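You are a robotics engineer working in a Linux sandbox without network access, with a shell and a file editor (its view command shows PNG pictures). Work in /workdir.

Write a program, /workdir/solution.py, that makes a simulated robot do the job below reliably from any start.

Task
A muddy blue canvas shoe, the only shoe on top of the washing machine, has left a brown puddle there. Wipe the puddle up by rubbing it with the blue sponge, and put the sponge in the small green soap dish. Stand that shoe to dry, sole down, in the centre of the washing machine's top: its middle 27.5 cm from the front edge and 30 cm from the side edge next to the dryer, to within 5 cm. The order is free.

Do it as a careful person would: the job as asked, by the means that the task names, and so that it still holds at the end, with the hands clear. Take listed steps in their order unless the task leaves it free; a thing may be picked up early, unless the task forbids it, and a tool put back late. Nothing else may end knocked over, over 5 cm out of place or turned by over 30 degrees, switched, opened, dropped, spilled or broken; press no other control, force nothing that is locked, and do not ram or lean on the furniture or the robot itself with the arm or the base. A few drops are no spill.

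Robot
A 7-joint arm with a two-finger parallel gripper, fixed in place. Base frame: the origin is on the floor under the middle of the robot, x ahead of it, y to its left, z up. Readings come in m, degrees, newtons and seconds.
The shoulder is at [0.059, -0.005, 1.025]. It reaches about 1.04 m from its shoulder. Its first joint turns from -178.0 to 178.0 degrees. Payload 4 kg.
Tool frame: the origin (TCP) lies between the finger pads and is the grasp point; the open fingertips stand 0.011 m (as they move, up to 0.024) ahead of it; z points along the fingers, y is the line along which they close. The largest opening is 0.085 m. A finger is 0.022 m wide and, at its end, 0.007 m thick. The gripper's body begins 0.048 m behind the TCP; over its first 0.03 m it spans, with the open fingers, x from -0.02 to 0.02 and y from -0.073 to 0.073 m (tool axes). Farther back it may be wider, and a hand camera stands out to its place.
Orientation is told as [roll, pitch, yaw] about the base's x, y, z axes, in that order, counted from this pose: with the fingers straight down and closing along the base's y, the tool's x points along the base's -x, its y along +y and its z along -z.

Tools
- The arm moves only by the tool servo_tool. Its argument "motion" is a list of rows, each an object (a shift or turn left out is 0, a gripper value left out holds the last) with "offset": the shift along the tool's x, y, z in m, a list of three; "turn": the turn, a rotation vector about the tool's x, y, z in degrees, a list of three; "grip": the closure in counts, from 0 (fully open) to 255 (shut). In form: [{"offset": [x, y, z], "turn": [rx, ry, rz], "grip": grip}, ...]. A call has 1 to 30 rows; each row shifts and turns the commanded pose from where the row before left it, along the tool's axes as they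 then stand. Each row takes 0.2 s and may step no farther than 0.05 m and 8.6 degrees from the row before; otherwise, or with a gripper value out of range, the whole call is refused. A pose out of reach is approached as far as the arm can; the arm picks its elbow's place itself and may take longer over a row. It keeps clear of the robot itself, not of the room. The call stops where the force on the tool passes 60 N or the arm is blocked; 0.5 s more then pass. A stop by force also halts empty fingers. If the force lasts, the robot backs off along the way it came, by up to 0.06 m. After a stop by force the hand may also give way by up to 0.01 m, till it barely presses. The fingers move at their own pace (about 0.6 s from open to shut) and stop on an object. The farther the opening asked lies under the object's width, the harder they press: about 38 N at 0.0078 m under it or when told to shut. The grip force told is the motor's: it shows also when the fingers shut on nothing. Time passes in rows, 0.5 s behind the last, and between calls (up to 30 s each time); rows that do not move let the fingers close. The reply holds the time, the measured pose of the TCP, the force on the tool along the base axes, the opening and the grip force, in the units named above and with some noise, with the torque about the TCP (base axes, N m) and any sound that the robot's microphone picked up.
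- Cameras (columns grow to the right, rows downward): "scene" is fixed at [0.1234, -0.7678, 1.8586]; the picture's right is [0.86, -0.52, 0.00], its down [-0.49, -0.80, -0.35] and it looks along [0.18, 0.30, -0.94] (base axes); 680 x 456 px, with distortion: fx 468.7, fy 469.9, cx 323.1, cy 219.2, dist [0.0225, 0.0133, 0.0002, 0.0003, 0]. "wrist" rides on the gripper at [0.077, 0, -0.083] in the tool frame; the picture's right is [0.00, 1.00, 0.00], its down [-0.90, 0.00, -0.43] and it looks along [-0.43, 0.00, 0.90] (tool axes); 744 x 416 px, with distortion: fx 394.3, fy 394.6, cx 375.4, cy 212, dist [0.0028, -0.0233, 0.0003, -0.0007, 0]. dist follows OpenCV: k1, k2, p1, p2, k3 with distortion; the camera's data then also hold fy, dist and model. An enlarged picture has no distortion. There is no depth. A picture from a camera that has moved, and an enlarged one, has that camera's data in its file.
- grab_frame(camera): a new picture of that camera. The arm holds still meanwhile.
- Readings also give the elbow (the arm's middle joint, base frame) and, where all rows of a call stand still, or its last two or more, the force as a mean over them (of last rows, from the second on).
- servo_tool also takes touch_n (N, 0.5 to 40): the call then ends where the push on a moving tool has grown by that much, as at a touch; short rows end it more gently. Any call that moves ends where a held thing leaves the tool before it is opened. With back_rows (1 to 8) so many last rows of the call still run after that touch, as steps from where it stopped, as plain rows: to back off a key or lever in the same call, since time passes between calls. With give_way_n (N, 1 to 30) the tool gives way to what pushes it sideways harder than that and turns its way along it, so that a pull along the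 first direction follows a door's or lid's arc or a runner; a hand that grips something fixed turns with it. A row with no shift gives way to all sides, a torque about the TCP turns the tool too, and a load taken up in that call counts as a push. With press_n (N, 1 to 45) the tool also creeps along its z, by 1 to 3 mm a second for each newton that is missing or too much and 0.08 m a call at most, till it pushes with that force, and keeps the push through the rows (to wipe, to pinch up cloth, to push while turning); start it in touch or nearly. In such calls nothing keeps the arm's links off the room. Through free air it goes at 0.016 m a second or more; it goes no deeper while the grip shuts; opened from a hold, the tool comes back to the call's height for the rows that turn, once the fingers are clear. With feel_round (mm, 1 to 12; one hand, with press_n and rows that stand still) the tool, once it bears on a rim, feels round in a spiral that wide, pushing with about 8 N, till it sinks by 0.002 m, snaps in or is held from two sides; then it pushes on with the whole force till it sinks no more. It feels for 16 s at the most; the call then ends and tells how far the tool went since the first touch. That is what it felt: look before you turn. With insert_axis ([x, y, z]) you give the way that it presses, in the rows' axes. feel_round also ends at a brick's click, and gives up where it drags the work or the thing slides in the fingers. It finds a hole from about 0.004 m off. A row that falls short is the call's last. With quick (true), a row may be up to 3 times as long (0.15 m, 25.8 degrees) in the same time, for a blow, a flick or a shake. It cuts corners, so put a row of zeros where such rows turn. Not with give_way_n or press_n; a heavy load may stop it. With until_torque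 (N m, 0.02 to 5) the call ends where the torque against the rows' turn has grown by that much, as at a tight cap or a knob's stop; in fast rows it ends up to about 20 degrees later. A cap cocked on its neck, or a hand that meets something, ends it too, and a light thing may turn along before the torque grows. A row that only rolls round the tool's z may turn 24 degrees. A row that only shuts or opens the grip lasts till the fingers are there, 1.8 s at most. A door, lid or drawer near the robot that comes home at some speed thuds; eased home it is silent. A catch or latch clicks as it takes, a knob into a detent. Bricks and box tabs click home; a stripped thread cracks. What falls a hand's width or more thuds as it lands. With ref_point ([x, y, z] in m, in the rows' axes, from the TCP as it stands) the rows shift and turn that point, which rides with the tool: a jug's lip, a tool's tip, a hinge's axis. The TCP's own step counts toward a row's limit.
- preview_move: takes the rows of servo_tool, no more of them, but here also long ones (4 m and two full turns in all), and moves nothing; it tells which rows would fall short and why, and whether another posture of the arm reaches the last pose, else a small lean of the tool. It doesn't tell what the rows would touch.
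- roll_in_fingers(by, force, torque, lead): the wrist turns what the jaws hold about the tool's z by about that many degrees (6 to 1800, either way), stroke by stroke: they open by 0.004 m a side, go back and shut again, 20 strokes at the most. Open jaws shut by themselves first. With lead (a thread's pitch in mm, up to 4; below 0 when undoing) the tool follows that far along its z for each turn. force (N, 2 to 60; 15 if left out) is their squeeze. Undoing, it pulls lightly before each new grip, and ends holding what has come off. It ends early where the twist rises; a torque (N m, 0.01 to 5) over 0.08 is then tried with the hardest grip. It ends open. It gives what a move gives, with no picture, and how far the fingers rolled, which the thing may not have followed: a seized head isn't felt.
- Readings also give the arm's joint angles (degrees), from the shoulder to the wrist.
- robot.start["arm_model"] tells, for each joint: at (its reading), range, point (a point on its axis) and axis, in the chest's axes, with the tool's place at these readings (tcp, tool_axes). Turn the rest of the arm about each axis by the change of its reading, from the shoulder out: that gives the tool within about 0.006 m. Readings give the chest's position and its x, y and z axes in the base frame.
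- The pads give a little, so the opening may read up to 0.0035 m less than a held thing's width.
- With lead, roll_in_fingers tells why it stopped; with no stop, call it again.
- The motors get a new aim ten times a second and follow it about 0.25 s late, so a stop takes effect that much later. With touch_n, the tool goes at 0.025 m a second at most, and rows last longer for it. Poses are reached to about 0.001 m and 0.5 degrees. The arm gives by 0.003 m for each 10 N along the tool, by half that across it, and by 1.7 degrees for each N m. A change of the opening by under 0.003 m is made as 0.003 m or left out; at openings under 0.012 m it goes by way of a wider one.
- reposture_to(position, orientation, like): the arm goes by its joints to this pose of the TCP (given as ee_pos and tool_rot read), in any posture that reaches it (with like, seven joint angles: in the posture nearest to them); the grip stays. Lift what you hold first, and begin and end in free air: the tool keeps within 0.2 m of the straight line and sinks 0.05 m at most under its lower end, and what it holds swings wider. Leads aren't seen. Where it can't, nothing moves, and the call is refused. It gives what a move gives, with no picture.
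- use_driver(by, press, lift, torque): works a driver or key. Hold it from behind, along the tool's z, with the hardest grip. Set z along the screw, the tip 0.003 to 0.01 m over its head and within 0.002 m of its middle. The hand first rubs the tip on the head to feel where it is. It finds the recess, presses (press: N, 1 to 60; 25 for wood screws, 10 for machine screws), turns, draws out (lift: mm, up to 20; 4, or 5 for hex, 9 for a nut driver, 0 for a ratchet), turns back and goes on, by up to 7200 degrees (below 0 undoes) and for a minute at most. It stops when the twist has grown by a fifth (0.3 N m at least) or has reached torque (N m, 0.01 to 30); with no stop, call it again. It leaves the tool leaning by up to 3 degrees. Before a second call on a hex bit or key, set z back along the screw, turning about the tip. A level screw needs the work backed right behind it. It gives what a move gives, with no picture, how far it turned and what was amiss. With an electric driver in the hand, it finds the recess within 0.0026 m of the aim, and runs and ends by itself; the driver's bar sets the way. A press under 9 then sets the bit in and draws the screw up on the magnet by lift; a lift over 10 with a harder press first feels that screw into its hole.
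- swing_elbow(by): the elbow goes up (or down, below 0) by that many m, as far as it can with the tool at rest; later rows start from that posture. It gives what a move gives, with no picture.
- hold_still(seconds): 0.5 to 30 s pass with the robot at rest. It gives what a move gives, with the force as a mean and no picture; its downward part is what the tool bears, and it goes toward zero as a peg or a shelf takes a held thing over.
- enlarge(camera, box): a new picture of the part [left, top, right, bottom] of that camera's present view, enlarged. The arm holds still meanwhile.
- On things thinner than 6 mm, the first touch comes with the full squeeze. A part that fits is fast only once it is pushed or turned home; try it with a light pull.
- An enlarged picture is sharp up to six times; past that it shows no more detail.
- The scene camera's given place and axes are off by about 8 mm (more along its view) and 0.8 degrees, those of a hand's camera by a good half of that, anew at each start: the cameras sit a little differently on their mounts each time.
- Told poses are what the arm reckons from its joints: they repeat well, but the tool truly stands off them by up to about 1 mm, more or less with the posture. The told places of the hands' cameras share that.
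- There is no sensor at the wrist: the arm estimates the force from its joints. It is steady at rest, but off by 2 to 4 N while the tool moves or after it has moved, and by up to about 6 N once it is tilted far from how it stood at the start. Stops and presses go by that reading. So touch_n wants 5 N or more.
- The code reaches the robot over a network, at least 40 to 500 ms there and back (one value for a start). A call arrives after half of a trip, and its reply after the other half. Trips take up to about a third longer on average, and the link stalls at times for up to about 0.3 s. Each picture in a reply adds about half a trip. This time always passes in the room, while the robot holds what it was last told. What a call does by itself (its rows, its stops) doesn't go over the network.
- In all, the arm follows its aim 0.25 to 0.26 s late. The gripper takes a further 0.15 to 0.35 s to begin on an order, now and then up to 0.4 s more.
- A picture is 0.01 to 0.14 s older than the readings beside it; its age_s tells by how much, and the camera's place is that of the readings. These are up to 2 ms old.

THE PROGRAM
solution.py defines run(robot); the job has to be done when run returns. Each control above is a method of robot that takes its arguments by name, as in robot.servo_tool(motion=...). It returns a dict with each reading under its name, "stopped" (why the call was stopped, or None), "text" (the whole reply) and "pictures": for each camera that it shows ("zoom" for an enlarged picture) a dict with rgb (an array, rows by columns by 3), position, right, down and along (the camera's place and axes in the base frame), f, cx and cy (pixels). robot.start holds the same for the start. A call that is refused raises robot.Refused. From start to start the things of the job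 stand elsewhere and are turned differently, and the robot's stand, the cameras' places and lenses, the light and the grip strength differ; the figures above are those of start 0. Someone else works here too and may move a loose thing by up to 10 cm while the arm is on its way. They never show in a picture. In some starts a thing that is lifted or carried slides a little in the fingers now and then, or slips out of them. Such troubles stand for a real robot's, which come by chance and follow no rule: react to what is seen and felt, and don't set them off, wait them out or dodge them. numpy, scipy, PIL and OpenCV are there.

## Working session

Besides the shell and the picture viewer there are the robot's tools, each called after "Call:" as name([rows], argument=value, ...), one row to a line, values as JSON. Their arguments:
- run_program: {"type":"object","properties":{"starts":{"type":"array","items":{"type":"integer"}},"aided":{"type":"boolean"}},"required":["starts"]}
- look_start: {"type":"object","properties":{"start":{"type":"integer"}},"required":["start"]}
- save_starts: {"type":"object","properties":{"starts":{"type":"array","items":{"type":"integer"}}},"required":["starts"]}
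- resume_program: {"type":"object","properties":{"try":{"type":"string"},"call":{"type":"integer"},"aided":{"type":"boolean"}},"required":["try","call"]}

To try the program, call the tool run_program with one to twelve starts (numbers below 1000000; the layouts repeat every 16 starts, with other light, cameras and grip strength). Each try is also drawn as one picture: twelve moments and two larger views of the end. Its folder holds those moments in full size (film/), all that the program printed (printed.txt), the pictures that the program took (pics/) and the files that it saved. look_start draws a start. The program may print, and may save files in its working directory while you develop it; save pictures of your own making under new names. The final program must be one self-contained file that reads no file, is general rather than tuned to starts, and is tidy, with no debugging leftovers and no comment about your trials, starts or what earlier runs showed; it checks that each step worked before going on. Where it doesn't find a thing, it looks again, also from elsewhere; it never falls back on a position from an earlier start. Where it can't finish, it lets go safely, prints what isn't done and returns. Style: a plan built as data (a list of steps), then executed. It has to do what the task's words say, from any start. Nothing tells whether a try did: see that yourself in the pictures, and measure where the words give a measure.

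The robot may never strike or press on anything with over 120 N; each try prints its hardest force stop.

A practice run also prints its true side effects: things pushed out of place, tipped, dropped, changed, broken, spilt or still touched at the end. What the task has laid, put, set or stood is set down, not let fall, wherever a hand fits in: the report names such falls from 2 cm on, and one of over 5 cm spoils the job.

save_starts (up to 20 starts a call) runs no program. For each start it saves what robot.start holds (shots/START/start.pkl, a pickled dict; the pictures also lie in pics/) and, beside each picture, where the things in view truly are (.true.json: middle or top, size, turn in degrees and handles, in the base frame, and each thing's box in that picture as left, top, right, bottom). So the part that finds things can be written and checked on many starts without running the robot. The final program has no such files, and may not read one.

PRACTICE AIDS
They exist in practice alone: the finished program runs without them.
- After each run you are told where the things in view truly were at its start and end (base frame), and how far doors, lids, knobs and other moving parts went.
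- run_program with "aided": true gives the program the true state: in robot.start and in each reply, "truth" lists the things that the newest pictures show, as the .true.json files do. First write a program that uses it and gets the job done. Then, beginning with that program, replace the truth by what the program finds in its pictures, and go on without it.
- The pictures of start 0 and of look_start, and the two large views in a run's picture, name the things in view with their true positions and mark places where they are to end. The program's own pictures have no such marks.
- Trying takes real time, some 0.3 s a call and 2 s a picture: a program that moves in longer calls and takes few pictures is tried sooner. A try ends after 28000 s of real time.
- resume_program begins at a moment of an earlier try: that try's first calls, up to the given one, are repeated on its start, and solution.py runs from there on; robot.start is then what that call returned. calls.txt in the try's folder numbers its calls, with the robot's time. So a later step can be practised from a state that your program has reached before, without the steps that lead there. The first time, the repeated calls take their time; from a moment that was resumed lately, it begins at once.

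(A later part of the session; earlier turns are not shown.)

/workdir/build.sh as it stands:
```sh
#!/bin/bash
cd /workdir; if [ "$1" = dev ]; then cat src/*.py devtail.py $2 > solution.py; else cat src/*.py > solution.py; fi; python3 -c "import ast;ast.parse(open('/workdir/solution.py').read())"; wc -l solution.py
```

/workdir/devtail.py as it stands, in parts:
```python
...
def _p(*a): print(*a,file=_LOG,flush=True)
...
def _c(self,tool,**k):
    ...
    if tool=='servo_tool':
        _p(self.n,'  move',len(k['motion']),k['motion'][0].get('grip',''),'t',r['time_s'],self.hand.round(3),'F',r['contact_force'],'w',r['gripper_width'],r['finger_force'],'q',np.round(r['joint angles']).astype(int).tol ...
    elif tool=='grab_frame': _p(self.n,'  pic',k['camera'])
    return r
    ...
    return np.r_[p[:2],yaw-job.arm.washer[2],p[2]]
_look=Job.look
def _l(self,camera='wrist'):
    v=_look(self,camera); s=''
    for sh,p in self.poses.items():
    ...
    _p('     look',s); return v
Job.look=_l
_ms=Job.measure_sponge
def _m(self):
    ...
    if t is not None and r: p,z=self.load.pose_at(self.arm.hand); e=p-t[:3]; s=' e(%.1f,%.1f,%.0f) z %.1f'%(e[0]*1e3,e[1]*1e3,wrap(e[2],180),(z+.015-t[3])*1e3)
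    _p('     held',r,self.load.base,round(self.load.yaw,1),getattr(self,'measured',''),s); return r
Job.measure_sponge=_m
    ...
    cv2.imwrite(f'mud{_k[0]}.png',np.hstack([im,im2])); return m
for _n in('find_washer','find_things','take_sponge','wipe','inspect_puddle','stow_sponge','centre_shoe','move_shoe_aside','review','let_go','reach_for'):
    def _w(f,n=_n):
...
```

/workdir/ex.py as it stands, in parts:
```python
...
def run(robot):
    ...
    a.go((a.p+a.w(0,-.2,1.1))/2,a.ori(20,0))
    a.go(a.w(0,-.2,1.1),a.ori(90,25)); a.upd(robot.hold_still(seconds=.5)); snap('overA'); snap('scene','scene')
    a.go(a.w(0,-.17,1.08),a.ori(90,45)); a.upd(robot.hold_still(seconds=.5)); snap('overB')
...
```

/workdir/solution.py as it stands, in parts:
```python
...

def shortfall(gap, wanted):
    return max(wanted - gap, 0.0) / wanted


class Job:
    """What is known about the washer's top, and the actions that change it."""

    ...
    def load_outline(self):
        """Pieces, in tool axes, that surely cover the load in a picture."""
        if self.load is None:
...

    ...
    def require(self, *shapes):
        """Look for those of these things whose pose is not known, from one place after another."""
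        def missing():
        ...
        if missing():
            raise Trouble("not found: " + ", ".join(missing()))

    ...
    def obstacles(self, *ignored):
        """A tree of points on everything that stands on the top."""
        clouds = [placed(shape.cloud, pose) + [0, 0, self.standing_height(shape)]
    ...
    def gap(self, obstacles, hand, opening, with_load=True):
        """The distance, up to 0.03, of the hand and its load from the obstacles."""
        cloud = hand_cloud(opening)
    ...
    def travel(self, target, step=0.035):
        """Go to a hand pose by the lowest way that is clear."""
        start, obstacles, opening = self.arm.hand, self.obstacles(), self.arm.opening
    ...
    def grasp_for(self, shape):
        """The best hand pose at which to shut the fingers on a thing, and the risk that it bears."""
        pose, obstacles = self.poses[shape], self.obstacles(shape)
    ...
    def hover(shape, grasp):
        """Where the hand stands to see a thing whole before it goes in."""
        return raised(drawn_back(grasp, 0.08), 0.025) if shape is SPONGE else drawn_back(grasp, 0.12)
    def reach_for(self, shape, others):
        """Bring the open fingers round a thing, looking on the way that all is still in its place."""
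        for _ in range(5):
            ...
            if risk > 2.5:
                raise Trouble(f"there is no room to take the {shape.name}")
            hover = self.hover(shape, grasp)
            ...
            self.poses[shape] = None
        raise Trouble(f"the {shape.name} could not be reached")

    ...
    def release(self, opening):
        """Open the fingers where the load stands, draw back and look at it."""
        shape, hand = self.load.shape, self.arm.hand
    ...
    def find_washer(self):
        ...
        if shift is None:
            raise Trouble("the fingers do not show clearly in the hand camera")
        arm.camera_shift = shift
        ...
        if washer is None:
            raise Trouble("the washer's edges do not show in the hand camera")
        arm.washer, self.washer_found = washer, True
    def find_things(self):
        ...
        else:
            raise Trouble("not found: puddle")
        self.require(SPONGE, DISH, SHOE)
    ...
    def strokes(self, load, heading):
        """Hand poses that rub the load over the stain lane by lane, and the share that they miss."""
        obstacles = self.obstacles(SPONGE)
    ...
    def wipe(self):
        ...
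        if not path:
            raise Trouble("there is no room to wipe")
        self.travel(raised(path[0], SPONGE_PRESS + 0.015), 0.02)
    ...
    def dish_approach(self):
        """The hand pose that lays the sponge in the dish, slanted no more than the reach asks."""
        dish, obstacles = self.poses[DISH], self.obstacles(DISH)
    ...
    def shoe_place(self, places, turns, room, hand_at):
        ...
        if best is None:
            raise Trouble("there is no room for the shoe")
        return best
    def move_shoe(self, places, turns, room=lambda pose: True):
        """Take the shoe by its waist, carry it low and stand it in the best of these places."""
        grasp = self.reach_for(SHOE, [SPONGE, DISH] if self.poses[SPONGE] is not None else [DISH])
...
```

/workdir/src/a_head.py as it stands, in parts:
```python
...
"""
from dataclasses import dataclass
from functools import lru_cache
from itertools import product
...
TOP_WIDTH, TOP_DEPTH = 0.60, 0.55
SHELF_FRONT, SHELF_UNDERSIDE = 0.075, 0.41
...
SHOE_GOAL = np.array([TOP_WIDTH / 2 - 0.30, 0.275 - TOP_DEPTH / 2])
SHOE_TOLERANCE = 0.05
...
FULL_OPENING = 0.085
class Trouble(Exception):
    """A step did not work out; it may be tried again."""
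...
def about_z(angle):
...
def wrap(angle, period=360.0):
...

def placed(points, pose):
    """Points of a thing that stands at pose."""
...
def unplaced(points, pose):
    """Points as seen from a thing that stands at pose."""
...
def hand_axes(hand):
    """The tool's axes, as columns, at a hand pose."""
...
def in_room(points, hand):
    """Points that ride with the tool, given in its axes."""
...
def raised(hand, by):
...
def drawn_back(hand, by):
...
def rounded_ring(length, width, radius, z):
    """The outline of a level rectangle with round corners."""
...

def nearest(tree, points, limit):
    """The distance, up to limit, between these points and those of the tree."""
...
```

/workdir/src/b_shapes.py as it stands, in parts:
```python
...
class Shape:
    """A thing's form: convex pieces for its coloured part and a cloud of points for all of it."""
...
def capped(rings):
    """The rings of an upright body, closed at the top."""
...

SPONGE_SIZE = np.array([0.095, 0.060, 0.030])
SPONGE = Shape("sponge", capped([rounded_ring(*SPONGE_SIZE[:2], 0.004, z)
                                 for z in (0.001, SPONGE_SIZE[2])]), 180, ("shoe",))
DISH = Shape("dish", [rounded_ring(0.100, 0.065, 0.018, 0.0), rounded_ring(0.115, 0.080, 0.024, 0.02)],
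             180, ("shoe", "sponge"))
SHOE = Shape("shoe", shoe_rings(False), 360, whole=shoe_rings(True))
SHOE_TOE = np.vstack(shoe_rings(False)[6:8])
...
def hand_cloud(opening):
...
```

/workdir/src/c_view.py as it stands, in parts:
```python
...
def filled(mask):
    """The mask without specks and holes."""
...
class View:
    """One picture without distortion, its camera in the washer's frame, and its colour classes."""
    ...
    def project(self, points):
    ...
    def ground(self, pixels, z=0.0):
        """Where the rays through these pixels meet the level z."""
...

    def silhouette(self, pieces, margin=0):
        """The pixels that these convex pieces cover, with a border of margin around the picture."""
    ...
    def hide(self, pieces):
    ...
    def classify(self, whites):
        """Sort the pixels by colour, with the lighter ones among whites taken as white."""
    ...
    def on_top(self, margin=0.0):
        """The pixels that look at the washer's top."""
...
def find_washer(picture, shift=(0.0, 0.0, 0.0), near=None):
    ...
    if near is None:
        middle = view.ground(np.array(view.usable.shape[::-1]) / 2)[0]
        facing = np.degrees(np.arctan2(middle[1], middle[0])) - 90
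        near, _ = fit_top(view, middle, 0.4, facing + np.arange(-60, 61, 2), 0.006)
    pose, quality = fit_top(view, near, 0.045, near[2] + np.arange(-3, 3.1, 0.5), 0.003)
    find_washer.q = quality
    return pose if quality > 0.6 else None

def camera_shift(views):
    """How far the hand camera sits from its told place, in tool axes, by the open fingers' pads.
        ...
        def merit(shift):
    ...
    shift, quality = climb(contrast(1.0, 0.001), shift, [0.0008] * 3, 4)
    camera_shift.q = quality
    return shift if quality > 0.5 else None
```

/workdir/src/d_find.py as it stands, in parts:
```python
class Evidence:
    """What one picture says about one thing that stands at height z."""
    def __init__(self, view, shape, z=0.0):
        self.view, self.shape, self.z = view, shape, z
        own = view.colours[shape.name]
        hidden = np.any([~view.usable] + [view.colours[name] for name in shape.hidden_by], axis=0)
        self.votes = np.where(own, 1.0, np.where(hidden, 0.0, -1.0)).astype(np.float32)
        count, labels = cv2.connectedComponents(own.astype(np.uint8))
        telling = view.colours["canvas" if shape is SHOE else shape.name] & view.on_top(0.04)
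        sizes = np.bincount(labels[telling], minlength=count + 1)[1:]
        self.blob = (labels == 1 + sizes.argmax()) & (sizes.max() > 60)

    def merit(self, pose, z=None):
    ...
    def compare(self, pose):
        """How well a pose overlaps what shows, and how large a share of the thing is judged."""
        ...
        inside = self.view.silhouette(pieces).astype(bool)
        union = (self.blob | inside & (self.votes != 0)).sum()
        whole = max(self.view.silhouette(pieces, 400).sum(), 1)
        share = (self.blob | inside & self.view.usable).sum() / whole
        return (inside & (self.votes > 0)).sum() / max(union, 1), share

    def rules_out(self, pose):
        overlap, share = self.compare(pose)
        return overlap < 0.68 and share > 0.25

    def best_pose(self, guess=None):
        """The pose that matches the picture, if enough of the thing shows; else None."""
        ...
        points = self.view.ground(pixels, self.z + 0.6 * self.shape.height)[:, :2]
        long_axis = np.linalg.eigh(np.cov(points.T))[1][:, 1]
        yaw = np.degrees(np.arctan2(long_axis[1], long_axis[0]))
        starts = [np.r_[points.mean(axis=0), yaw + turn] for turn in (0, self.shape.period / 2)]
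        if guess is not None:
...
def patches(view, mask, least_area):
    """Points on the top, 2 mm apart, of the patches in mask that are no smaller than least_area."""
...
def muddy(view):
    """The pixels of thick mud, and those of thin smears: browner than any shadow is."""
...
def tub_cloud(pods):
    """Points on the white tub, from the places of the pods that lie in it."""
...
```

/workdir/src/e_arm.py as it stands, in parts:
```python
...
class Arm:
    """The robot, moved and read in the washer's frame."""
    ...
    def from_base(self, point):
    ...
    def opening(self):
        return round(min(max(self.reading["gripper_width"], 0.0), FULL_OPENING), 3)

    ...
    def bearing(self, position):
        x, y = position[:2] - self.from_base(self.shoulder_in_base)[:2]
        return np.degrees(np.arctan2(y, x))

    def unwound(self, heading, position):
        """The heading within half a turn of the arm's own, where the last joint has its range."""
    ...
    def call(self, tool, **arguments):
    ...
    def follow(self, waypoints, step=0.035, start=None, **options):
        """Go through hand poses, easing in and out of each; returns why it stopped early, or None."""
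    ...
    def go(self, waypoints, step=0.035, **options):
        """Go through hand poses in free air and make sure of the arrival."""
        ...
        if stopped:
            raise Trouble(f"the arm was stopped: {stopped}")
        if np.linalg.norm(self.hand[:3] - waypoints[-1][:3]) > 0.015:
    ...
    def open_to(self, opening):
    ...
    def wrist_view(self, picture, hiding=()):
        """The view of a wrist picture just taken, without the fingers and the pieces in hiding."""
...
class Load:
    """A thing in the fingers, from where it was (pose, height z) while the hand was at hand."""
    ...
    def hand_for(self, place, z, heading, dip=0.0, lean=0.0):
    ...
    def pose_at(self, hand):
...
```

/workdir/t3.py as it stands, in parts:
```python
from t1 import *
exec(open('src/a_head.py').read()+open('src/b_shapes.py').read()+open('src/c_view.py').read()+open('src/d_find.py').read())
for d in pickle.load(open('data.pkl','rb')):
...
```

View /workdir/pics/m.png

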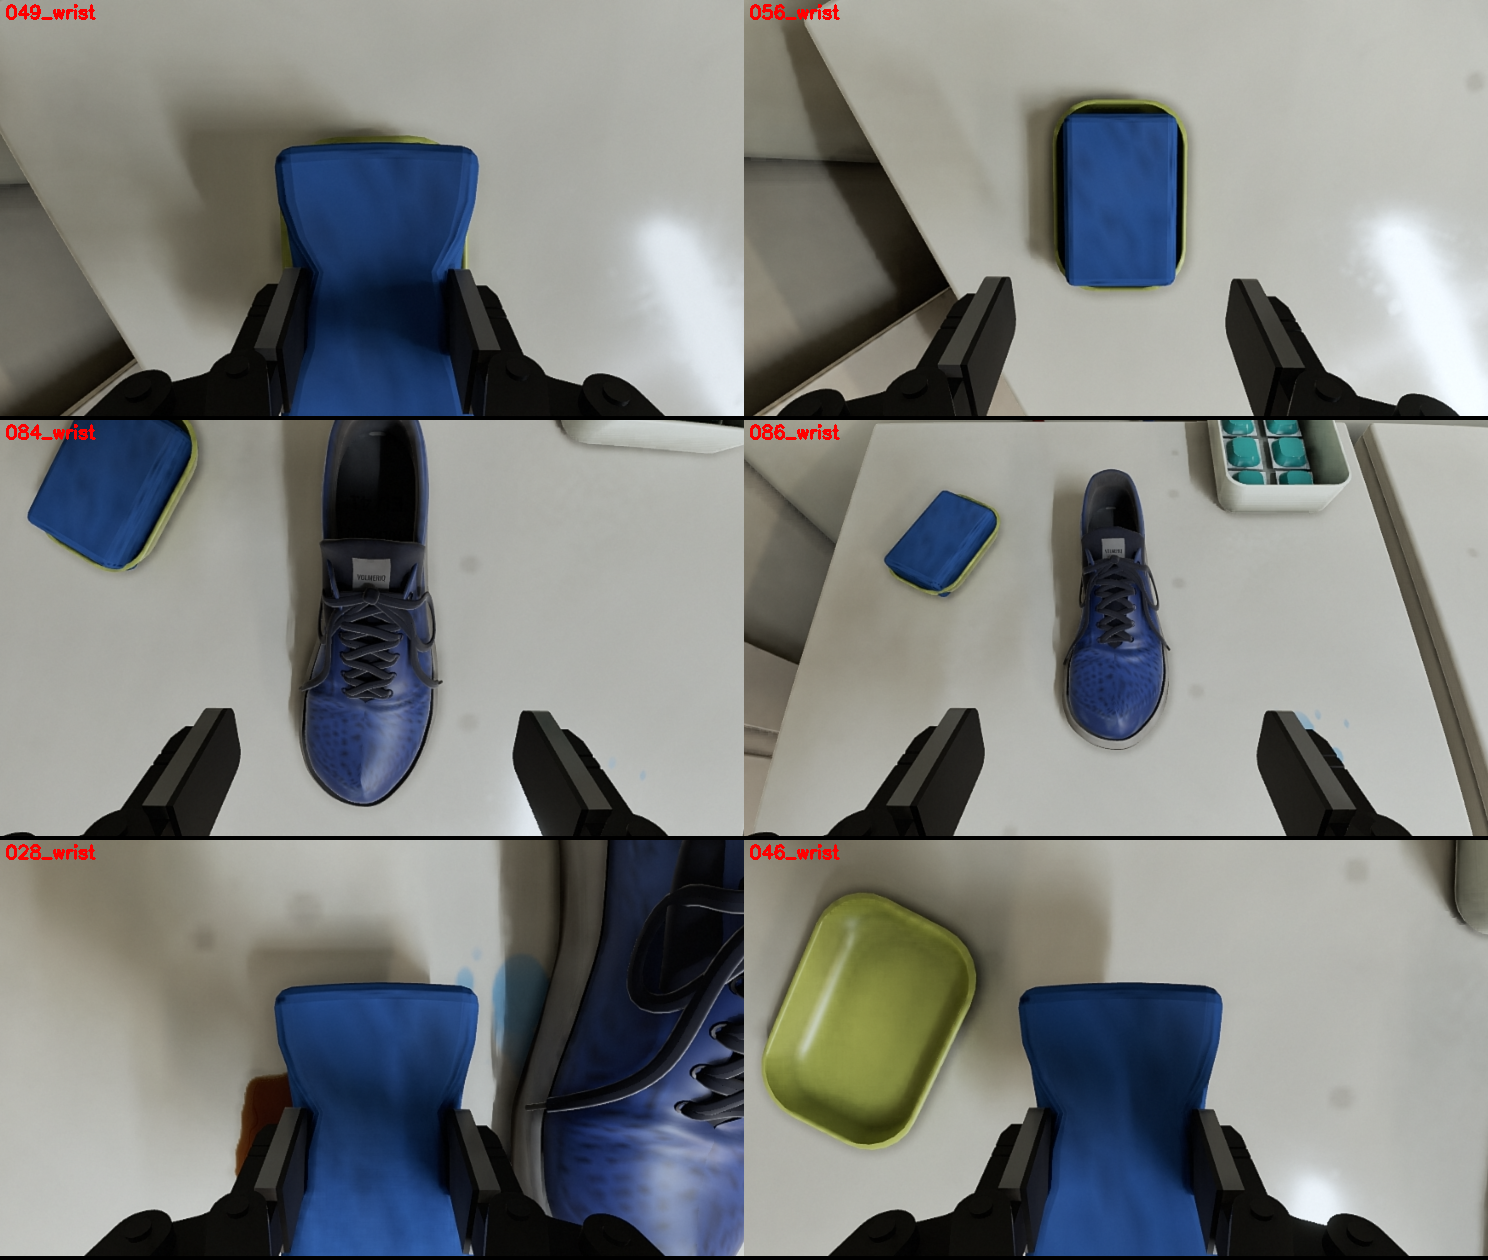

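```bash
cd /workdir && cp -r src src_v1 && python3 - <<'EOF'
import re
def sub(f,a,b,n=1):
    s=open(f).read(); assert s.count(a)>=1,(f,a); open(f,'w').write(s.replace(a,b) if n==0 else s.replace(a,b,n))
sub('src/a_head.py','from dataclasses import dataclass\n','from collections import Counter\nfrom dataclasses import dataclass\n')
sub('src/b_shapes.py','''SPONGE_SIZE = np.array([0.095, 0.060, 0.030])
SPONGE = Shape("sponge", capped([rounded_ring(*SPONGE_SIZE[:2], 0.004, z)
                                 for z in (0.001, SPONGE_SIZE[2])]), 180, ("shoe",))
DISH = Shape("dish", [rounded_ring(0.100, 0.065, 0.018, 0.0), rounded_ring(0.115, 0.080, 0.024, 0.02)],
             180, ("shoe", "sponge"))
''','''def sponge_rings(width):
    return capped([rounded_ring(0.095, width, 0.004, z) for z in (0.001, 0.030)])


SPONGE = Shape("sponge", sponge_rings(0.060), 180, ("shoe", "dish"))
SQUEEZED_SPONGE = Shape("sponge", sponge_rings(0.057), 180)
DISH = Shape("dish", [rounded_ring(0.100, 0.065, 0.018, 0.0), rounded_ring(0.115, 0.080, 0.024, 0.02)],
             180, ("shoe",))
''')
sub('src/c_view.py','    find_washer.q = quality\n','')
sub('src/c_view.py','    camera_shift.q = quality\n','')
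sub('src/c_view.py','''    def silhouette(self''','''    def middle(self):
        """The point at the top's level in the middle of the picture."""
        return self.ground(np.array(self.usable.shape[::-1]) / 2)[0]

    def silhouette(self''')
sub('src/c_view.py','''        middle = view.ground(np.array(view.usable.shape[::-1]) / 2)[0]
        facing = np.degrees(np.arctan2(middle[1], middle[0])) - 90
        near, _ = fit_top(view, middle, 0.4, facing + np.arange(-60, 61, 2), 0.006)
''','''        middle = view.middle()
        near, _ = fit_top(view, middle, 0.4, direction(middle) - 90 + np.arange(-60, 61, 2), 0.006)
''')
sub('src/a_head.py','''def placed(''','''def direction(vector):
    return np.degrees(np.arctan2(vector[1], vector[0]))


def placed(''')
sub('src/a_head.py','''def nearest(''','''def shortfall(gap, wanted):
    return max(wanted - gap, 0.0) / wanted


def nearest(''')
sub('src/e_arm.py','''        x, y = position[:2] - self.from_base(self.shoulder_in_base)[:2]
        return np.degrees(np.arctan2(y, x))
''','''        return direction(position[:2] - self.from_base(self.shoulder_in_base)[:2])
''')
sub('src/d_find.py','''        own = view.colours[shape.name]
        hidden = np.any([~view.usable] + [view.colours[name] for name in shape.hidden_by], axis=0)
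        self.votes = np.where(own, 1.0, np.where(hidden, 0.0, -1.0)).astype(np.float32)
        count, labels = cv2.connectedComponents(own.astype(np.uint8))
        telling = view.colours["canvas" if shape is SHOE else shape.name] & view.on_top(0.04)
        sizes = np.bincount(labels[telling], minlength=count + 1)[1:]
        self.blob = (labels == 1 + sizes.argmax()) & (sizes.max() > 60)
''','''        own = self.body = view.colours[shape.name]
        if shape is DISH:
            # With the sponge in it, only the rim is green.
            self.body = own | filled(own | view.colours["sponge"]) & view.usable
        neutral = [~view.usable, self.body] + [view.colours[name] for name in shape.hidden_by]
        self.votes = np.where(own, 1.0, np.where(np.any(neutral, axis=0), 0.0, -1.0)).astype(np.float32)
        count, labels = cv2.connectedComponents(self.body.astype(np.uint8))
        telling = view.colours["canvas" if shape is SHOE else shape.name] & view.on_top(0.04)
        sizes = np.bincount(labels[telling], minlength=count + 1)[1:]
        self.blob = own & (labels == 1 + sizes.argmax()) & (sizes.max() > 60)
''')
sub('src/d_find.py','''        union = (self.blob | inside & (self.votes != 0)).sum()
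''','''        union = (self.blob | inside & (self.body | (self.votes < 0))).sum()
''')
sub('src/d_find.py','(inside & (self.votes > 0)).sum() / max(union, 1)','(inside & self.body).sum() / max(union, 1)')
sub('src/d_find.py','share > 0.25','share > 0.15')
sub('src/d_find.py','''        long_axis = np.linalg.eigh(np.cov(points.T))[1][:, 1]
        yaw = np.degrees(np.arctan2(long_axis[1], long_axis[0]))
''','''        yaw = direction(np.linalg.eigh(np.cov(points.T))[1][:, 1])
''')
EOF
cat > src/f_job.py <<'EOF'


# ----------------------------------------------------------------------------------------- job

LOOKOUTS = np.array([[0.0, -0.20, 0.25, 90, 25, 0], [0.0, -0.15, 0.24, 90, 48, 0],
                     [0.13, -0.17, 0.23, 90, 35, 0], [-0.13, -0.17, 0.23, 90, 35, 0]])
SHELF_BOARD = np.array([[x, y, SHELF_UNDERSIDE + 0.03] for x in (-0.5, 0.8) for y in (SHELF_FRONT, 0.6)])
DISH_FLOOR = 0.005
SPONGE_OPENING, SPONGE_SQUEEZE, SPONGE_PRESS = 0.074, 0.043, 0.008
SHOE_WAIST, SHOE_GRIP_HEIGHT, SHOE_LIFT = -0.012, 0.054, 0.016
WORKING_ROOM = 0.035


class Job:
    """What is known about the washer's top, and the actions that change it."""

    def __init__(self, robot):
        self.arm = Arm(robot)
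        self.scene_washer = None
        self.washer_found = False
        self.poses = {SPONGE: None, DISH: None, SHOE: None}
        self.pods = np.empty((0, 2))
        self.puddle = np.empty((0, 2))
        self.stain = np.empty((0, 2))
        self.load = None
        self.reviewed = False

    # Looking.

    def look(self):
        """Bring the things' poses up to date by the hand camera; one that has gone is forgotten."""
        view = self.arm.wrist_view(self.arm.picture("wrist"), self.load_outline())
        for shape, known in self.poses.items():
            if not self.holds(shape):
                evidence = Evidence(view, shape, self.standing_height(shape))
                pose = evidence.best_pose(known)
                if pose is not None or known is None or evidence.rules_out(known):
                    self.poses[shape] = pose
        self.note_pods(view)
        return view

    def look_from_afar(self):
        """Find what is missing in the scene camera, which is less exact."""
        view = View(self.arm.picture("scene"), self.scene_washer)
        view.hide([SHELF_BOARD])
        view.classify(view.on_top())
        for shape in self.missing(*self.poses):
            self.poses[shape] = Evidence(view, shape).best_pose()
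        self.note_pods(view)

    def note_pods(self, view):
        pods = view.colours["pods"] & view.on_top(0.03)
        if pods.sum() > 100:
            self.pods = np.vstack([self.pods, view.ground(np.argwhere(pods)[::20, ::-1], 0.025)[:, :2]])

    def load_outline(self):
        """Pieces, in tool axes, that surely cover the load in a picture."""
        if self.load is None:
            return []
        centre = self.load.cloud.mean(axis=0)
        return [centre + 1.2 * (piece - centre) for piece in self.load.pieces]

    def standing_height(self, shape):
        sponge, dish = self.poses[SPONGE], self.poses[DISH]
        if shape is not SPONGE or sponge is None or dish is None:
            return 0.0
        return DISH_FLOOR if np.linalg.norm(sponge[:2] - dish[:2]) < 0.05 else 0.0

    def standing(self, *ignored):
        """A cloud of points for each thing that is known to stand on the top."""
        return [placed(shape.cloud, pose) + [0, 0, self.standing_height(shape)]
                for shape, pose in self.poses.items()
                if pose is not None and shape not in ignored and not self.holds(shape)]

    def missing(self, *shapes):
        return [shape for shape in shapes if self.poses[shape] is None]

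    def require(self, *shapes):
        """Look for those of these things whose pose is not known, from one place after another."""
        for lookout in LOOKOUTS:
            if self.missing(*shapes):
                self.look_from_afar()
            if self.missing(*shapes):
                self.travel(lookout)
                self.look()
        if self.missing(*shapes):
            raise Trouble("not found: " + ", ".join(shape.name for shape in self.missing(*shapes)))

    def bare_top(self, view):
        """The pixels that show the top itself, with no thing and no glare on it."""
        covered = cv2.dilate(view.silhouette(self.standing()), None, iterations=5).astype(bool)
        return view.usable & view.on_top(-0.005) & ~covered & (view.rgb.min(axis=2) < 250)

    def side_views(self, point):
        """For either side, a low hand pose from which a point shows beside the held sponge."""
        obstacles, here = self.obstacles(), self.arm.hand

        def cost(hand):
            overhang = (abs(hand[:2]) - [TOP_WIDTH / 2 - 0.07, TOP_DEPTH / 2 - 0.07]).max()
            return (self.arm.strain(hand) + 10 * hand[2] + 20 * max(overhang, 0)
                    + 3 * shortfall(self.gap(obstacles, hand, SPONGE_SQUEEZE), 0.015)
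                    + np.linalg.norm(hand[:2] - here[:2]) + abs(hand[3] - here[3]) / 200)

        def view_from(side):
            return min((self.load.hand_for(placed(np.array([-0.04, side, 0]), (*point[:2], heading)),
                                           height, heading)
                        for heading, height in product(range(50, 131, 20), (0.04, 0.07, 0.11))), key=cost)

        return sorted(map(view_from, (0.115, -0.115)), key=cost)

    # Keeping clear.

    def obstacles(self, *ignored):
        """A tree of points on everything that stands on the top."""
        tub = [tub_cloud(self.pods)] if len(self.pods) else []
        return cKDTree(np.vstack(self.standing(*ignored) + tub + [[0.0, 0.0, -1.0]]))

    def gap(self, obstacles, hand, opening):
        """The distance, up to 0.03, of the hand and its load from the obstacles."""
        cloud = hand_cloud(opening)
        if self.load is not None:
            cloud = np.vstack([cloud, self.load.cloud])
        points = in_room(cloud, hand)
        return nearest(obstacles, points[points[:, 2] < 0.13], 0.03)

    def travel(self, target, step=0.035):
        """Go to a hand pose by the lowest way that is clear."""
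        start, obstacles, opening = self.arm.hand, self.obstacles(), self.arm.opening
        wanted = 0.012 if self.load else 0.02

        def risk(hand):
            return self.arm.strain(hand) + 2 * shortfall(self.gap(obstacles, hand, opening), wanted)

        def route_risk(route):
            total = 0.0
            for a, b in zip([start] + route, route):
                count = int(max(np.linalg.norm(b[:3] - a[:3]) / 0.012, np.linalg.norm(b[3:] - a[3:]) / 5))
                total += sum(risk(hand) ** 2 for hand in np.linspace(a, b, count + 2)[1:])
            return total

        routes = [(0.0, [target])]
        for rise in (0.0, 0.02, 0.04, 0.07, 0.11):
            level = max(start[2], target[2]) + rise
            up, over = (np.r_[hand[:2], level, hand[3:]] for hand in (start, target))
            front = (up + over) / 2 - [0, 0.08, 0, 0, 0, 0]
            routes.append((0.2 + 15 * rise, [up, over, target]))
            routes.append((0.4 + 15 * rise, [up, front, over, target]))
        best, least = None, np.inf
        for effort, route in routes:
            if effort < least and (cost := effort + route_risk(route)) < least:
                best, least = route, cost
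        self.arm.go(best, step)

    # Taking and leaving.

    def holds(self, shape):
        return self.load is not None and self.load.shape is shape

    def grasp_for(self, shape):
        """The best hand pose at which to shut the fingers on a thing, and the risk that it bears."""
        pose, obstacles = self.poses[shape], self.obstacles(shape)
        opening = SPONGE_OPENING if shape is SPONGE else FULL_OPENING
        heights = (0.034, 0.042, 0.048) if shape is SPONGE else (SHOE_GRIP_HEIGHT,)
        options = []
        for turn, tilt, lean, z in product((0, 180), range(10, 36, 5), (0, -7, 7, -14, 14), heights):
            hand = np.array([pose[0], pose[1], z, self.arm.unwound(pose[2] + turn, pose), tilt, lean])
            if shape is SHOE:
                hand[:2] = placed(np.array([SHOE_WAIST, 0, 0]), pose)[:2]
            else:
                hand[:2] -= 0.015 * hand_axes(hand)[:2, 2]
            twist = max(abs(hand[3] - self.arm.bearing(pose)) - 80, 0) / 30
            options.append((abs(tilt - 20) / 60 + abs(lean) / 25 + 60 * (z - heights[0]) + twist, hand))
        best, least = None, np.inf
        for effort, hand in sorted(options, key=lambda option: option[0]):
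            if effort >= least:
                break
            way_in = np.linspace(hand, self.hover(shape, hand), 6)
            risk = (2 * max(map(self.arm.strain, way_in))
                    + 2 * shortfall(min(self.gap(obstacles, h, opening) for h in way_in[:4]), 0.005))
            if effort + risk < least:
                best, least = (hand, risk), effort + risk
        return best

    @staticmethod
    def hover(shape, grasp):
        """Where the hand stands to see a thing whole before it goes in."""
        return raised(drawn_back(grasp, 0.08), 0.025) if shape is SPONGE else drawn_back(grasp, 0.12)

    def reach_for(self, shape):
        """Bring the open fingers round a thing, looking on the way that all is still in its place."""
        self.let_go()
        self.reviewed = False
        things = [thing for thing, pose in self.poses.items() if thing is shape or pose is not None]
        for _ in range(5):
            self.require(*things)
            hover = self.hover(shape, self.grasp_for(shape)[0])
            self.travel(hover)
            self.arm.open_to(SPONGE_OPENING if shape is SPONGE else FULL_OPENING)
            self.look()
            if self.missing(*things):
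                continue
            grasp, risk = self.grasp_for(shape)
            change = self.hover(shape, grasp) - hover
            if np.linalg.norm(change[:3]) > 0.025 or abs(change[3]) > 12:
                continue
            if risk > 2.5:
                raise Trouble(f"there is no room to take the {shape.name}")
            hover = self.hover(shape, grasp)
            if self.go_in(shape, [(hover + grasp) / 2, grasp]):
                return grasp
            self.arm.follow([hover], 0.02)
            self.poses[shape] = None
            self.look()
        raise Trouble(f"the {shape.name} could not be reached")

    def go_in(self, shape, stations):
        """Feel the way in; False where the fingers meet something or the thing has moved."""
        for station in stations:
            if self.arm.follow([station], 0.008, touch_n=9):
                return False
            view = self.arm.wrist_view(self.arm.picture("wrist"))
            if Evidence(view, shape, self.standing_height(shape)).rules_out(self.poses[shape]):
                return False
        return True

    def still_held(self):
        """Whether the load is in the fingers; if not, they open and draw back from it."""
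        shape = self.load.shape
        if shape is SPONGE:
            held = self.measure_sponge()
        else:
            held = self.arm.opening > 0.025 and self.arm.reading["finger_force"] > 4
        if not held:
            self.load, self.poses[shape] = None, None
            self.arm.open_to(SPONGE_OPENING if shape is SPONGE else FULL_OPENING)
            self.arm.follow([self.hover(shape, self.arm.hand)], 0.015)
            self.look()
        return held

    def check_load(self):
        name = self.load.shape.name
        if not self.still_held():
            raise Trouble(f"the {name} is not in the fingers")

    def measure_sponge(self):
        """Find the sponge's seat in the fingers from its far end; False if it is not there."""
        picture, hand = self.arm.picture("wrist"), self.arm.hand
        view = self.arm.wrist_view(picture)
        view.usable[int(view.project(in_room(np.array([0.03, 0.0, 0.0]), hand))[0, 1]):] = False
        evidence = Evidence(view.classify(view.on_top()), SQUEEZED_SPONGE)
        pose, z = self.load.pose_at(hand)
        fit, _ = climb(lambda p: evidence.merit(p[:3], p[3]), np.r_[pose, z], [0.004, 0.004, 4, 0.004], 5)
        evidence.z = fit[3]
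        if evidence.compare(fit[:3])[0] < 0.75 or abs(fit[3] - z) > 0.02:
            return False
        self.load = Load(SPONGE, hand, fit[:3], fit[3])
        return True

    def release(self, opening):
        """Open the fingers where the load stands, draw back and look at it."""
        shape, hand = self.load.shape, self.arm.hand
        self.load, self.poses[shape] = None, None
        self.arm.open_to(opening)
        self.arm.go([drawn_back(hand, 0.03), self.hover(shape, hand)], 0.015)
        self.look()

    def let_go(self):
        """Set down whatever is held on the nearest free spot."""
        if self.load is None or not self.still_held():
            return
        hand, obstacles = self.arm.hand, self.obstacles()
        here, _ = self.load.pose_at(hand)
        spots = [here] + [np.array(spot) for spot in product(np.arange(-0.21, 0.22, 0.03),
                                                              np.arange(-0.14, 0.05, 0.03))]
        aim = min((self.load.hand_for(spot, 0.0, hand[3]) for spot in spots),
                  key=lambda h: np.linalg.norm(h[:2] - hand[:2]) + self.arm.strain(h)
                  + shortfall(self.gap(obstacles, h, FULL_OPENING), 0.012))
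        self.travel(raised(aim, 0.015), 0.015)
        self.arm.follow([raised(aim, -0.002)], 0.004, touch_n=8)
        self.release(FULL_OPENING)

    # The washer and its things.

    def sight_washer(self):
        """The washer's rough pose from the scene camera, or else from the hand, turned that way."""
        arm, picture = self.arm, self.arm.picture("scene")
        washer = find_washer(picture)
        if washer is None:
            arm.washer = np.zeros(3)
            middle = View(picture, arm.washer).middle()
            arm.go([np.r_[0.7 * middle[:2], 0.27, direction(middle), 40, 0]])
            washer = find_washer(arm.picture("wrist"))
        if washer is None:
            raise Trouble("not found: washer")
        return washer

    def find_washer(self):
        """Find the top, set the hand camera right and refine the top's pose with that camera."""
        arm = self.arm
        arm.washer = self.scene_washer = self.sight_washer()
        arm.open_to(FULL_OPENING)
        views = []
        for lookout in LOOKOUTS[1::-1]:
            arm.go([lookout])
            arm.call("hold_still", seconds=0.5)
            picture = arm.picture("wrist")
            view = View(picture, arm.washer)
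            views.append((view.classify(view.on_top()), arm.hand, arm.reading["gripper_width"]))
        shift = camera_shift(views)
        if shift is None:
            raise Trouble("the fingers do not show clearly in the hand camera")
        arm.camera_shift = shift
        washer = find_washer(picture, about_z(arm.washer[2]) @ hand_axes(arm.hand) @ shift, arm.washer)
        if washer is None:
            raise Trouble("the washer's edges do not show in the hand camera")
        arm.washer, self.washer_found = washer, True

    def survey(self):
        """Look the whole top over for the things and for mud."""
        for count, lookout in enumerate(LOOKOUTS, 1):
            self.travel(lookout)
            view = self.look()
            mud = patches(view, view.colours["mud"] & self.bare_top(view), 1e-4)
            if len(mud) > len(self.stain):
                self.puddle, self.stain = np.vstack([self.puddle, mud]), mud
            if count >= 2 and self.knows_puddle():
                return
        raise Trouble("not found: puddle")

    def find_things(self):
        self.require(SPONGE, DISH, SHOE)

    # The sponge.

    def take_sponge(self):
        grasp = self.reach_for(SPONGE)
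        self.arm.open_to(SPONGE_SQUEEZE)
        hand = self.arm.hand
        # The fingers swing forward as they shut, and press the sponge down a little.
        self.load = Load(SPONGE, hand, self.poses[SPONGE], self.standing_height(SPONGE) - 0.004)
        self.arm.follow([np.r_[grasp[:2], grasp[2] + 0.02, grasp[3:5], 0.0]], 0.01, start=grasp)
        self.check_load()

    def strokes(self, load, heading):
        """Hand poses that rub the load over the stain lane by lane, and the share that they miss."""
        obstacles, frame = self.obstacles(SPONGE), (0, 0, heading + load.yaw)
        stain = unplaced(np.c_[self.stain, np.zeros(len(self.stain))], frame)[:, :2]
        middle, half = (stain.max(axis=0) + stain.min(axis=0)) / 2, np.ptp(stain, axis=0) / 2
        stroke, spread = max(half[0] - 0.012, 0.03), max(half[1] - 0.014, 0.006)
        fingers = hand_cloud(SPONGE_SQUEEZE)
        cloud = np.vstack([fingers, load.cloud])

        def hand_at(along, across):
            hand = load.hand_for(placed(np.r_[middle + [along, across], 0], frame), -SPONGE_PRESS, heading)
            return raised(hand, max(0.004 - in_room(fingers, hand)[:, 2].min(), 0))

        def is_free(across):
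            hands = [hand_at(along, across) for along in np.linspace(-stroke, stroke, 5)]
            return all(nearest(obstacles, in_room(cloud, hand), 0.01) > 0.004
                       and self.arm.strain(hand) < 1 for hand in hands)

        free = [across for across in np.linspace(-spread, spread, 13) if is_free(across)]
        if not free:
            return [], 1.0
        lanes = np.linspace(min(free), max(free), int((max(free) - min(free)) / 0.016) + 2)
        lanes = [min(free, key=lambda across: abs(across - lane)) for lane in lanes]
        missed = (abs(stain[:, 1, None] - middle[1] - lanes).min(axis=1) > 0.026).mean()
        return [hand_at(end * stroke, lane) for lane in lanes for end in (1, -1, 1)], missed

    def best_strokes(self, load):
        best = ([], 1.0)
        for turn in (0, -20, 20, -45, 45, -70):
            if best[1] > 0:
                best = min(best, self.strokes(load, 90 - wrap(load.yaw, 180) + turn), key=lambda o: o[1])
        return best

    def wipe(self):
        """Rub the stain and look at what is left; a grip that does no good is given up."""
        path, _ = self.best_strokes(self.load)
        if not path:
            raise Trouble("there is no room to wipe")
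        self.travel(raised(path[0], SPONGE_PRESS + 0.015), 0.02)
        self.check_load()
        self.look()
        path, _ = self.best_strokes(self.load)
        if not path or not self.knows_things():
            raise Trouble("something has moved")
        self.travel(raised(path[0], SPONGE_PRESS + 0.008), 0.01)
        self.arm.follow(path[:1], 0.005, touch_n=14)
        stopped = self.arm.follow(path[1:] + path[-2::-1], 0.016, start=path[0])
        self.arm.follow([raised(self.arm.hand, SPONGE_PRESS + 0.012)], 0.01)
        self.check_load()
        if stopped:
            raise Trouble(f"the arm was stopped: {stopped}")
        before = len(self.stain)
        self.inspect_puddle(self.side_views((self.puddle.min(axis=0) + self.puddle.max(axis=0)) / 2))
        if len(self.stain) > 0.8 * before:
            self.let_go()
            raise Trouble("the rubbing did not take the mud up")

    def inspect_puddle(self, viewpoints):
        """Look at where the puddle was till all of that has been seen, and note what is left."""
        unseen, left = self.puddle, np.empty((0, 2))
        for viewpoint in viewpoints:
            self.travel(viewpoint, 0.02)
            view = self.look()
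            bare = self.bare_top(view)
            found = patches(view, muddy(view) & bare, 1.5e-5)
            left = np.vstack([left, found[cKDTree(self.puddle).query(found)[0] < 0.03]])
            unseen = unseen[cKDTree(patches(view, bare, 0)).query(unseen)[0] > 0.0015]
            if len(unseen) < 0.02 * len(self.puddle):
                self.stain = left
                return
        self.stain = np.vstack([left, unseen])

    def dish_approach(self):
        """The hand pose that lays the sponge in the dish, slanted no more than the reach asks."""
        dish, obstacles, load = self.poses[DISH], self.obstacles(DISH), self.load

        def cost(hand):
            slant = abs(hand[4] - load.tilt) / 20 + abs(hand[5]) / 25
            twist = max(abs(hand[3] - self.arm.bearing(dish)) - 80, 0) / 30
            strain = max(self.arm.strain(raised(hand, rise)) for rise in (0, 0.04))
            return slant + twist + 2 * strain + 2 * shortfall(self.gap(obstacles, hand, 0.07), 0.008)

        headings = [self.arm.unwound(dish[2] + turn - load.yaw, dish) for turn in (0, 180)]
        return min((load.hand_for(dish, DISH_FLOOR, *slant)
                    for slant in product(headings, (0, -5, 5, 10), range(-20, 21, 5))), key=cost)

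    def stow_sponge(self):
        """Find the dish afresh from close by, then lower the sponge into it."""
        expected = self.poses[DISH]
        self.travel(self.side_views(expected)[0], 0.02)
        self.check_load()
        self.poses[DISH] = None
        self.look()
        if self.missing(DISH) or np.linalg.norm(self.poses[DISH][:2] - expected[:2]) > 0.03:
            raise Trouble("the dish has moved")
        self.travel(raised(self.dish_approach(), 0.03), 0.015)
        self.check_load()
        self.look()
        if self.missing(DISH):
            raise Trouble("the dish has moved")
        aim = self.dish_approach()
        self.travel(raised(aim, 0.026), 0.01)
        self.arm.follow([aim], 0.005, touch_n=8)
        self.poses[DISH] = None
        self.release(0.068)

    # The shoe.

    def shoe_place(self, load, places, turns, has_room):
        """The hand pose that stands the shoe at the best of these places, given as (x, y, effort)."""
        obstacles, yaw = self.obstacles(SHOE), self.poses[SHOE][2]
        low = SHOE.cloud[SHOE.cloud[:, 2] < 0.04]
        options = sorted((effort + abs(turn) / 40, x, y, yaw + turn)
                         for (x, y, effort), turn in product(places, turns))
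        best, least = None, np.inf
        for effort, *pose in options:
            if effort >= least:
                break
            points = placed(low, pose)
            if (abs(points[:, :2]) > [TOP_WIDTH / 2 - 0.012, TOP_DEPTH / 2 - 0.012]).any():
                continue
            gap = nearest(obstacles, points, 0.03)
            if gap < 0.006 or not has_room(pose):
                continue
            hand = load.hand_for(pose, 0.0, pose[2] - load.yaw)
            cost = (effort + 3 * shortfall(gap, 0.02) + 3 * self.arm.strain(hand)
                    + 2 * shortfall(self.gap(obstacles, hand, FULL_OPENING), 0.008)
                    + max(abs(hand[3] - self.arm.bearing(hand)) - 100, 0) / 15)
            if cost < least:
                best, least = hand, cost
        return best

    def move_shoe(self, places, turns, has_room=lambda pose: True):
        """Take the shoe by its waist, carry it low and stand it in the best of these places."""
        grasp = self.reach_for(SHOE)
        aim = self.shoe_place(Load(SHOE, grasp, self.poses[SHOE], 0.0), places, turns, has_room)
        if aim is None:
            self.arm.follow([self.hover(SHOE, grasp)], 0.02)
            raise Trouble("there is no room for the shoe")
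        self.arm.open_to(0.0)
        # The fingers swing forward as they shut, and push the hand up a little.
        rise = self.arm.hand[2] - grasp[2]
        self.load = Load(SHOE, raised(grasp, rise), self.poses[SHOE], 0.0)
        self.arm.follow([np.r_[grasp[:2], grasp[2] + rise + SHOE_LIFT, grasp[3:5], 0.0]], 0.005, start=grasp)
        self.check_load()
        self.travel(raised(aim, rise + SHOE_LIFT), 0.015)
        self.check_load()
        self.arm.follow([raised(aim, rise - 0.003)], 0.004, touch_n=9)
        self.release(FULL_OPENING)

    def centre_shoe(self):
        grid = np.arange(-0.04, 0.0401, 0.005)
        places = [(SHOE_GOAL[0] + x, SHOE_GOAL[1] + y, (np.hypot(x, y) / 0.02) ** 2)
                  for x, y in product(grid, grid) if np.hypot(x, y) < SHOE_TOLERANCE - 0.008]
        self.move_shoe(places, range(-90, 91, 10))

    def distance_from_work(self, shoe):
        """How far the shoe, at this pose, is from the stain and the sponge."""
        work = np.vstack([self.stain] + [cloud[::5, :2] for cloud in self.standing(SHOE, DISH)])
        return nearest(cKDTree(work), placed(SHOE.cloud[::5], shoe)[:, :2], 0.05)

    def move_shoe_aside(self):
        here = self.poses[SHOE]
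        places = [(x, y, np.hypot(x - here[0], y - here[1]) / 0.05)
                  for x, y in product(np.arange(-0.24, 0.241, 0.015), np.arange(-0.135, 0.1, 0.015))]
        self.move_shoe(places, (0, -15, 15, -30, 30),
                       lambda pose: self.distance_from_work(pose) > WORKING_ROOM)

    def review(self):
        """Draw back with empty fingers and find everything afresh."""
        self.let_go()
        self.travel(LOOKOUTS[0])
        self.poses = dict.fromkeys(self.poses)
        self.survey()
        self.find_things()
        self.inspect_puddle(LOOKOUTS[[0, 2]])
        self.reviewed = True

    # What holds.

    def knows_washer(self):
        return self.washer_found

    def knows_puddle(self):
        return len(self.puddle) > 0

    def knows_things(self):
        return not self.missing(SPONGE, DISH, SHOE)

    def shoe_leaves_room(self):
        """Whether the sponge can be taken and the stain rubbed with the shoe where it is."""
        if self.distance_from_work(self.poses[SHOE]) > WORKING_ROOM - 0.008:
            return True
        load, risk = self.load, 0.0
        if not self.holds(SPONGE):
            grasp, risk = self.grasp_for(SPONGE)
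            load = Load(SPONGE, grasp, self.poses[SPONGE], 0.0)
        return risk < 1 and (len(self.stain) == 0 or self.best_strokes(load)[1] < 0.01)

    def holds_sponge(self):
        return self.holds(SPONGE)

    def is_wiped(self):
        return self.knows_puddle() and len(self.stain) == 0

    def sponge_in_dish(self):
        if self.holds(SPONGE) or self.missing(SPONGE, DISH):
            return False
        sponge, dish = self.poses[SPONGE], self.poses[DISH]
        along, across, _ = unplaced(np.r_[sponge[:2], 0], dish)
        return abs(along) < 0.014 and abs(across) < 0.012 and abs(wrap(sponge[2] - dish[2], 180)) < 15

    def shoe_in_centre(self):
        if self.holds(SHOE) or self.missing(SHOE):
            return False
        return np.linalg.norm(self.poses[SHOE][:2] - SHOE_GOAL) < SHOE_TOLERANCE - 0.006

    def is_reviewed(self):
        return self.reviewed
EOF
cat > src/g_plan.py <<'EOF'


# ---------------------------------------------------------------------------------------- plan

@dataclass(frozen=True)
class Step:
    """An action, the test that tells that it is done, how often to try it and what it needs first."""
    name: str
    action: Callable[[Job], None]
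    done: Callable[[Job], bool]
    tries: int
    needs: tuple = ()


FIND_WASHER = Step("find the washer's top", Job.find_washer, Job.knows_washer, 3)
FIND_PUDDLE = Step("find the puddle", Job.survey, Job.knows_puddle, 2)
FIND_THINGS = Step("find the sponge, the dish and the shoe", Job.find_things, Job.knows_things, 12)
MAKE_ROOM = Step("move the shoe out of the sponge's way", Job.move_shoe_aside, Job.shoe_leaves_room, 4)
TAKE_SPONGE = Step("pick up the sponge", Job.take_sponge, Job.holds_sponge, 10)

PLAN = [
    Step("wipe up the puddle", Job.wipe, Job.is_wiped, 8,
         (FIND_WASHER, FIND_PUDDLE, FIND_THINGS, MAKE_ROOM, TAKE_SPONGE)),
    Step("put the sponge in the soap dish", Job.stow_sponge, Job.sponge_in_dish, 8,
         (FIND_WASHER, FIND_THINGS, MAKE_ROOM, TAKE_SPONGE)),
    Step("stand the shoe in the centre", Job.centre_shoe, Job.shoe_in_centre, 6,
         (FIND_WASHER, FIND_THINGS)),
    Step("draw back and look the work over", Job.review, Job.is_reviewed, 4, (FIND_WASHER,)),
]


def next_step(job, tries):
    """The first step of the plan that is not done, or its first unmet need, with tries left."""
    for step in PLAN:
        if tries[step] < step.tries and not step.done(job):
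            due = next((need for need in step.needs if not need.done(job)), step)
            if tries[due] < due.tries:
                return due
    return None


def attempt(robot, job, name, action):
    """Run an action; where it goes wrong, say why and see whether the load is still held."""
    try:
        action(job)
    except (Trouble, robot.Refused) as trouble:
        print(f"{name}: {trouble}")
        if job.load is not None:
            job.still_held()


def run(robot):
    job, tries = Job(robot), Counter()
    while (step := next_step(job, tries)) is not None:
        tries[step] += 1
        attempt(robot, job, step.name, step.action)
    attempt(robot, job, "let go", Job.let_go)
    undone = [step.name for step in PLAN if not step.done(job)]
    print("not done: " + "; ".join(undone) if undone else "done")
EOF
python3 - <<'EOF'
s=open('/workdir/devtail.py').read()
s=s.replace('''_look=Job.look
def _l(self,camera='wrist'):
    v=_look(self,camera); s=\'\'''','''def _mk(_look):
  def _l(self):
    v=_look(self); s=\'\'''').replace('''Job.look=_l
''','''  return _l
Job.look=_mk(Job.look); Job.look_from_afar=_mk(Job.look_from_afar)
_ft=fit_top
def fit_top(*a):
    r=_ft(*a); _p('       top',r); return r
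_cl=climb
def climb(m,s,st,h):
    r=_cl(m,s,st,h)
    if list(st)==[0.0008]*3: _p('       calib',r)
    return r
_cmp=Evidence.compare
def _cc(self,pose):
    r=_cmp(self,pose); _J[:]=[r]; return r
Evidence.compare=_cc
''').replace("getattr(self,'measured','')","round(_J[0][0],2)").replace("_p('     held',r,self.load.base","_p('     held',r,self.load.base")
s=s[:s.index("for _n in(")]+'''for _n in('inspect_puddle','let_go','reach_for'):
    def _w(f,n=_n):
        def g(self,*a,**k):
            _p('  --',n)
            try: return f(self,*a,**k)
            finally:
                if n=='inspect_puddle': _p('   stain',len(self.stain),'of',len(self.puddle))
        return g
    setattr(Job,_n,_w(getattr(Job,_n)))
_att=attempt
def attempt(robot,job,name,action):
    _p('==',name); t=_tm.process_time()
    def a(j):
        try: action(j)
        except Exception as e: _p('== TROUBLE',name,repr(e)[:200]); raise
    _att(robot,job,name,a)
    if 'washer' in name: _p('   washer',job.arm.washer,'scene',job.scene_washer,'shift',job.arm.camera_shift)
    _p('   cpu',round(_tm.process_time()-t,1))
'''
open('/workdir/devtail.py','w').write(s)
EOF
./build.sh dev; python3 t4.py 2>&1 | tail -5; sed -n 1,45p devtail.py
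```

```text
1304 solution.py
Traceback (most recent call last):
  File "/workdir/t4.py", line 9, in <module>
    e=w-truew(T); e[2]=wrap(e[2]); E_.append(np.r_[e,find_washer.q])
                                                     ^^^^^^^^^^^^^
AttributeError: 'function' object has no attribute 'q'


import pickle as _pk, time as _tm, traceback as _tb
np.set_printoptions(precision=4,suppress=True,linewidth=200)
_LOG=open('log.txt','w'); _truth={}; _J=[]
def _p(*a): print(*a,file=_LOG,flush=True)
_call=Arm.call
def _c(self,tool,**k):
    r=_call(self,tool,**k); self.n=getattr(self,'n',0)+1
    for t in r.get('truth',[]): _truth[t['name']]=t
    if tool=='servo_tool':
        _p(self.n,'  move',len(k['motion']),k['motion'][0].get('grip',''),'t',r['time_s'],self.hand.round(3),'F',r['contact_force'],'w',r['gripper_width'],r['finger_force'],'q',np.round(r['joint angles']).astype(int).tolist(),r['stopped'] or '',[l for l in r['text'].split('\n') if 'sound' in l or 'heard' in l or 'thud' in l] or '')
    elif tool=='grab_frame': _p(self.n,'  pic',k['camera'])
    return r
Arm.call=_c
_N={'sponge':'blue sponge','dish':'soap dish','shoe':'canvas shoe'}
def _true(job,shape):
    t=_truth.get(_N[shape.name])
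    if t is None: return None
    p=job.arm.from_base(t['centre'])
    if 'corners' in t:
        co=np.array(t['corners']); d=co[0]-co[1]+co[3]-co[2]; yaw=np.degrees(np.arctan2(d[1],d[0]))
    else: yaw=t['yaw']
    return np.r_[p[:2],yaw-job.arm.washer[2],p[2]]
def _mk(_look):
  def _l(self):
    v=_look(self); s=''
    for sh,p in self.poses.items():
        if self.holds(sh): continue
        t=_true(self,sh)
        s+=f' {sh.name} '+('None' if p is None else str(p.round(3)))
        if p is not None and t is not None: e=p-t[:3]; s+=' e(%.0f,%.0f,%.0f)'%(e[0]*1e3,e[1]*1e3,wrap(e[2],sh.period))
    _p('     look',s); return v
  return _l
Job.look=_mk(Job.look); Job.look_from_afar=_mk(Job.look_from_afar)
_ft=fit_top
def fit_top(*a):
    r=_ft(*a); _p('       top',r); return r
_cl=climb
def climb(m,s,st,h):
    r=_cl(m,s,st,h)
    if list(st)==[0.0008]*3: _p('       calib',r)
    return r
_cmp=Evidence.compare
def _cc(self,pose):
```

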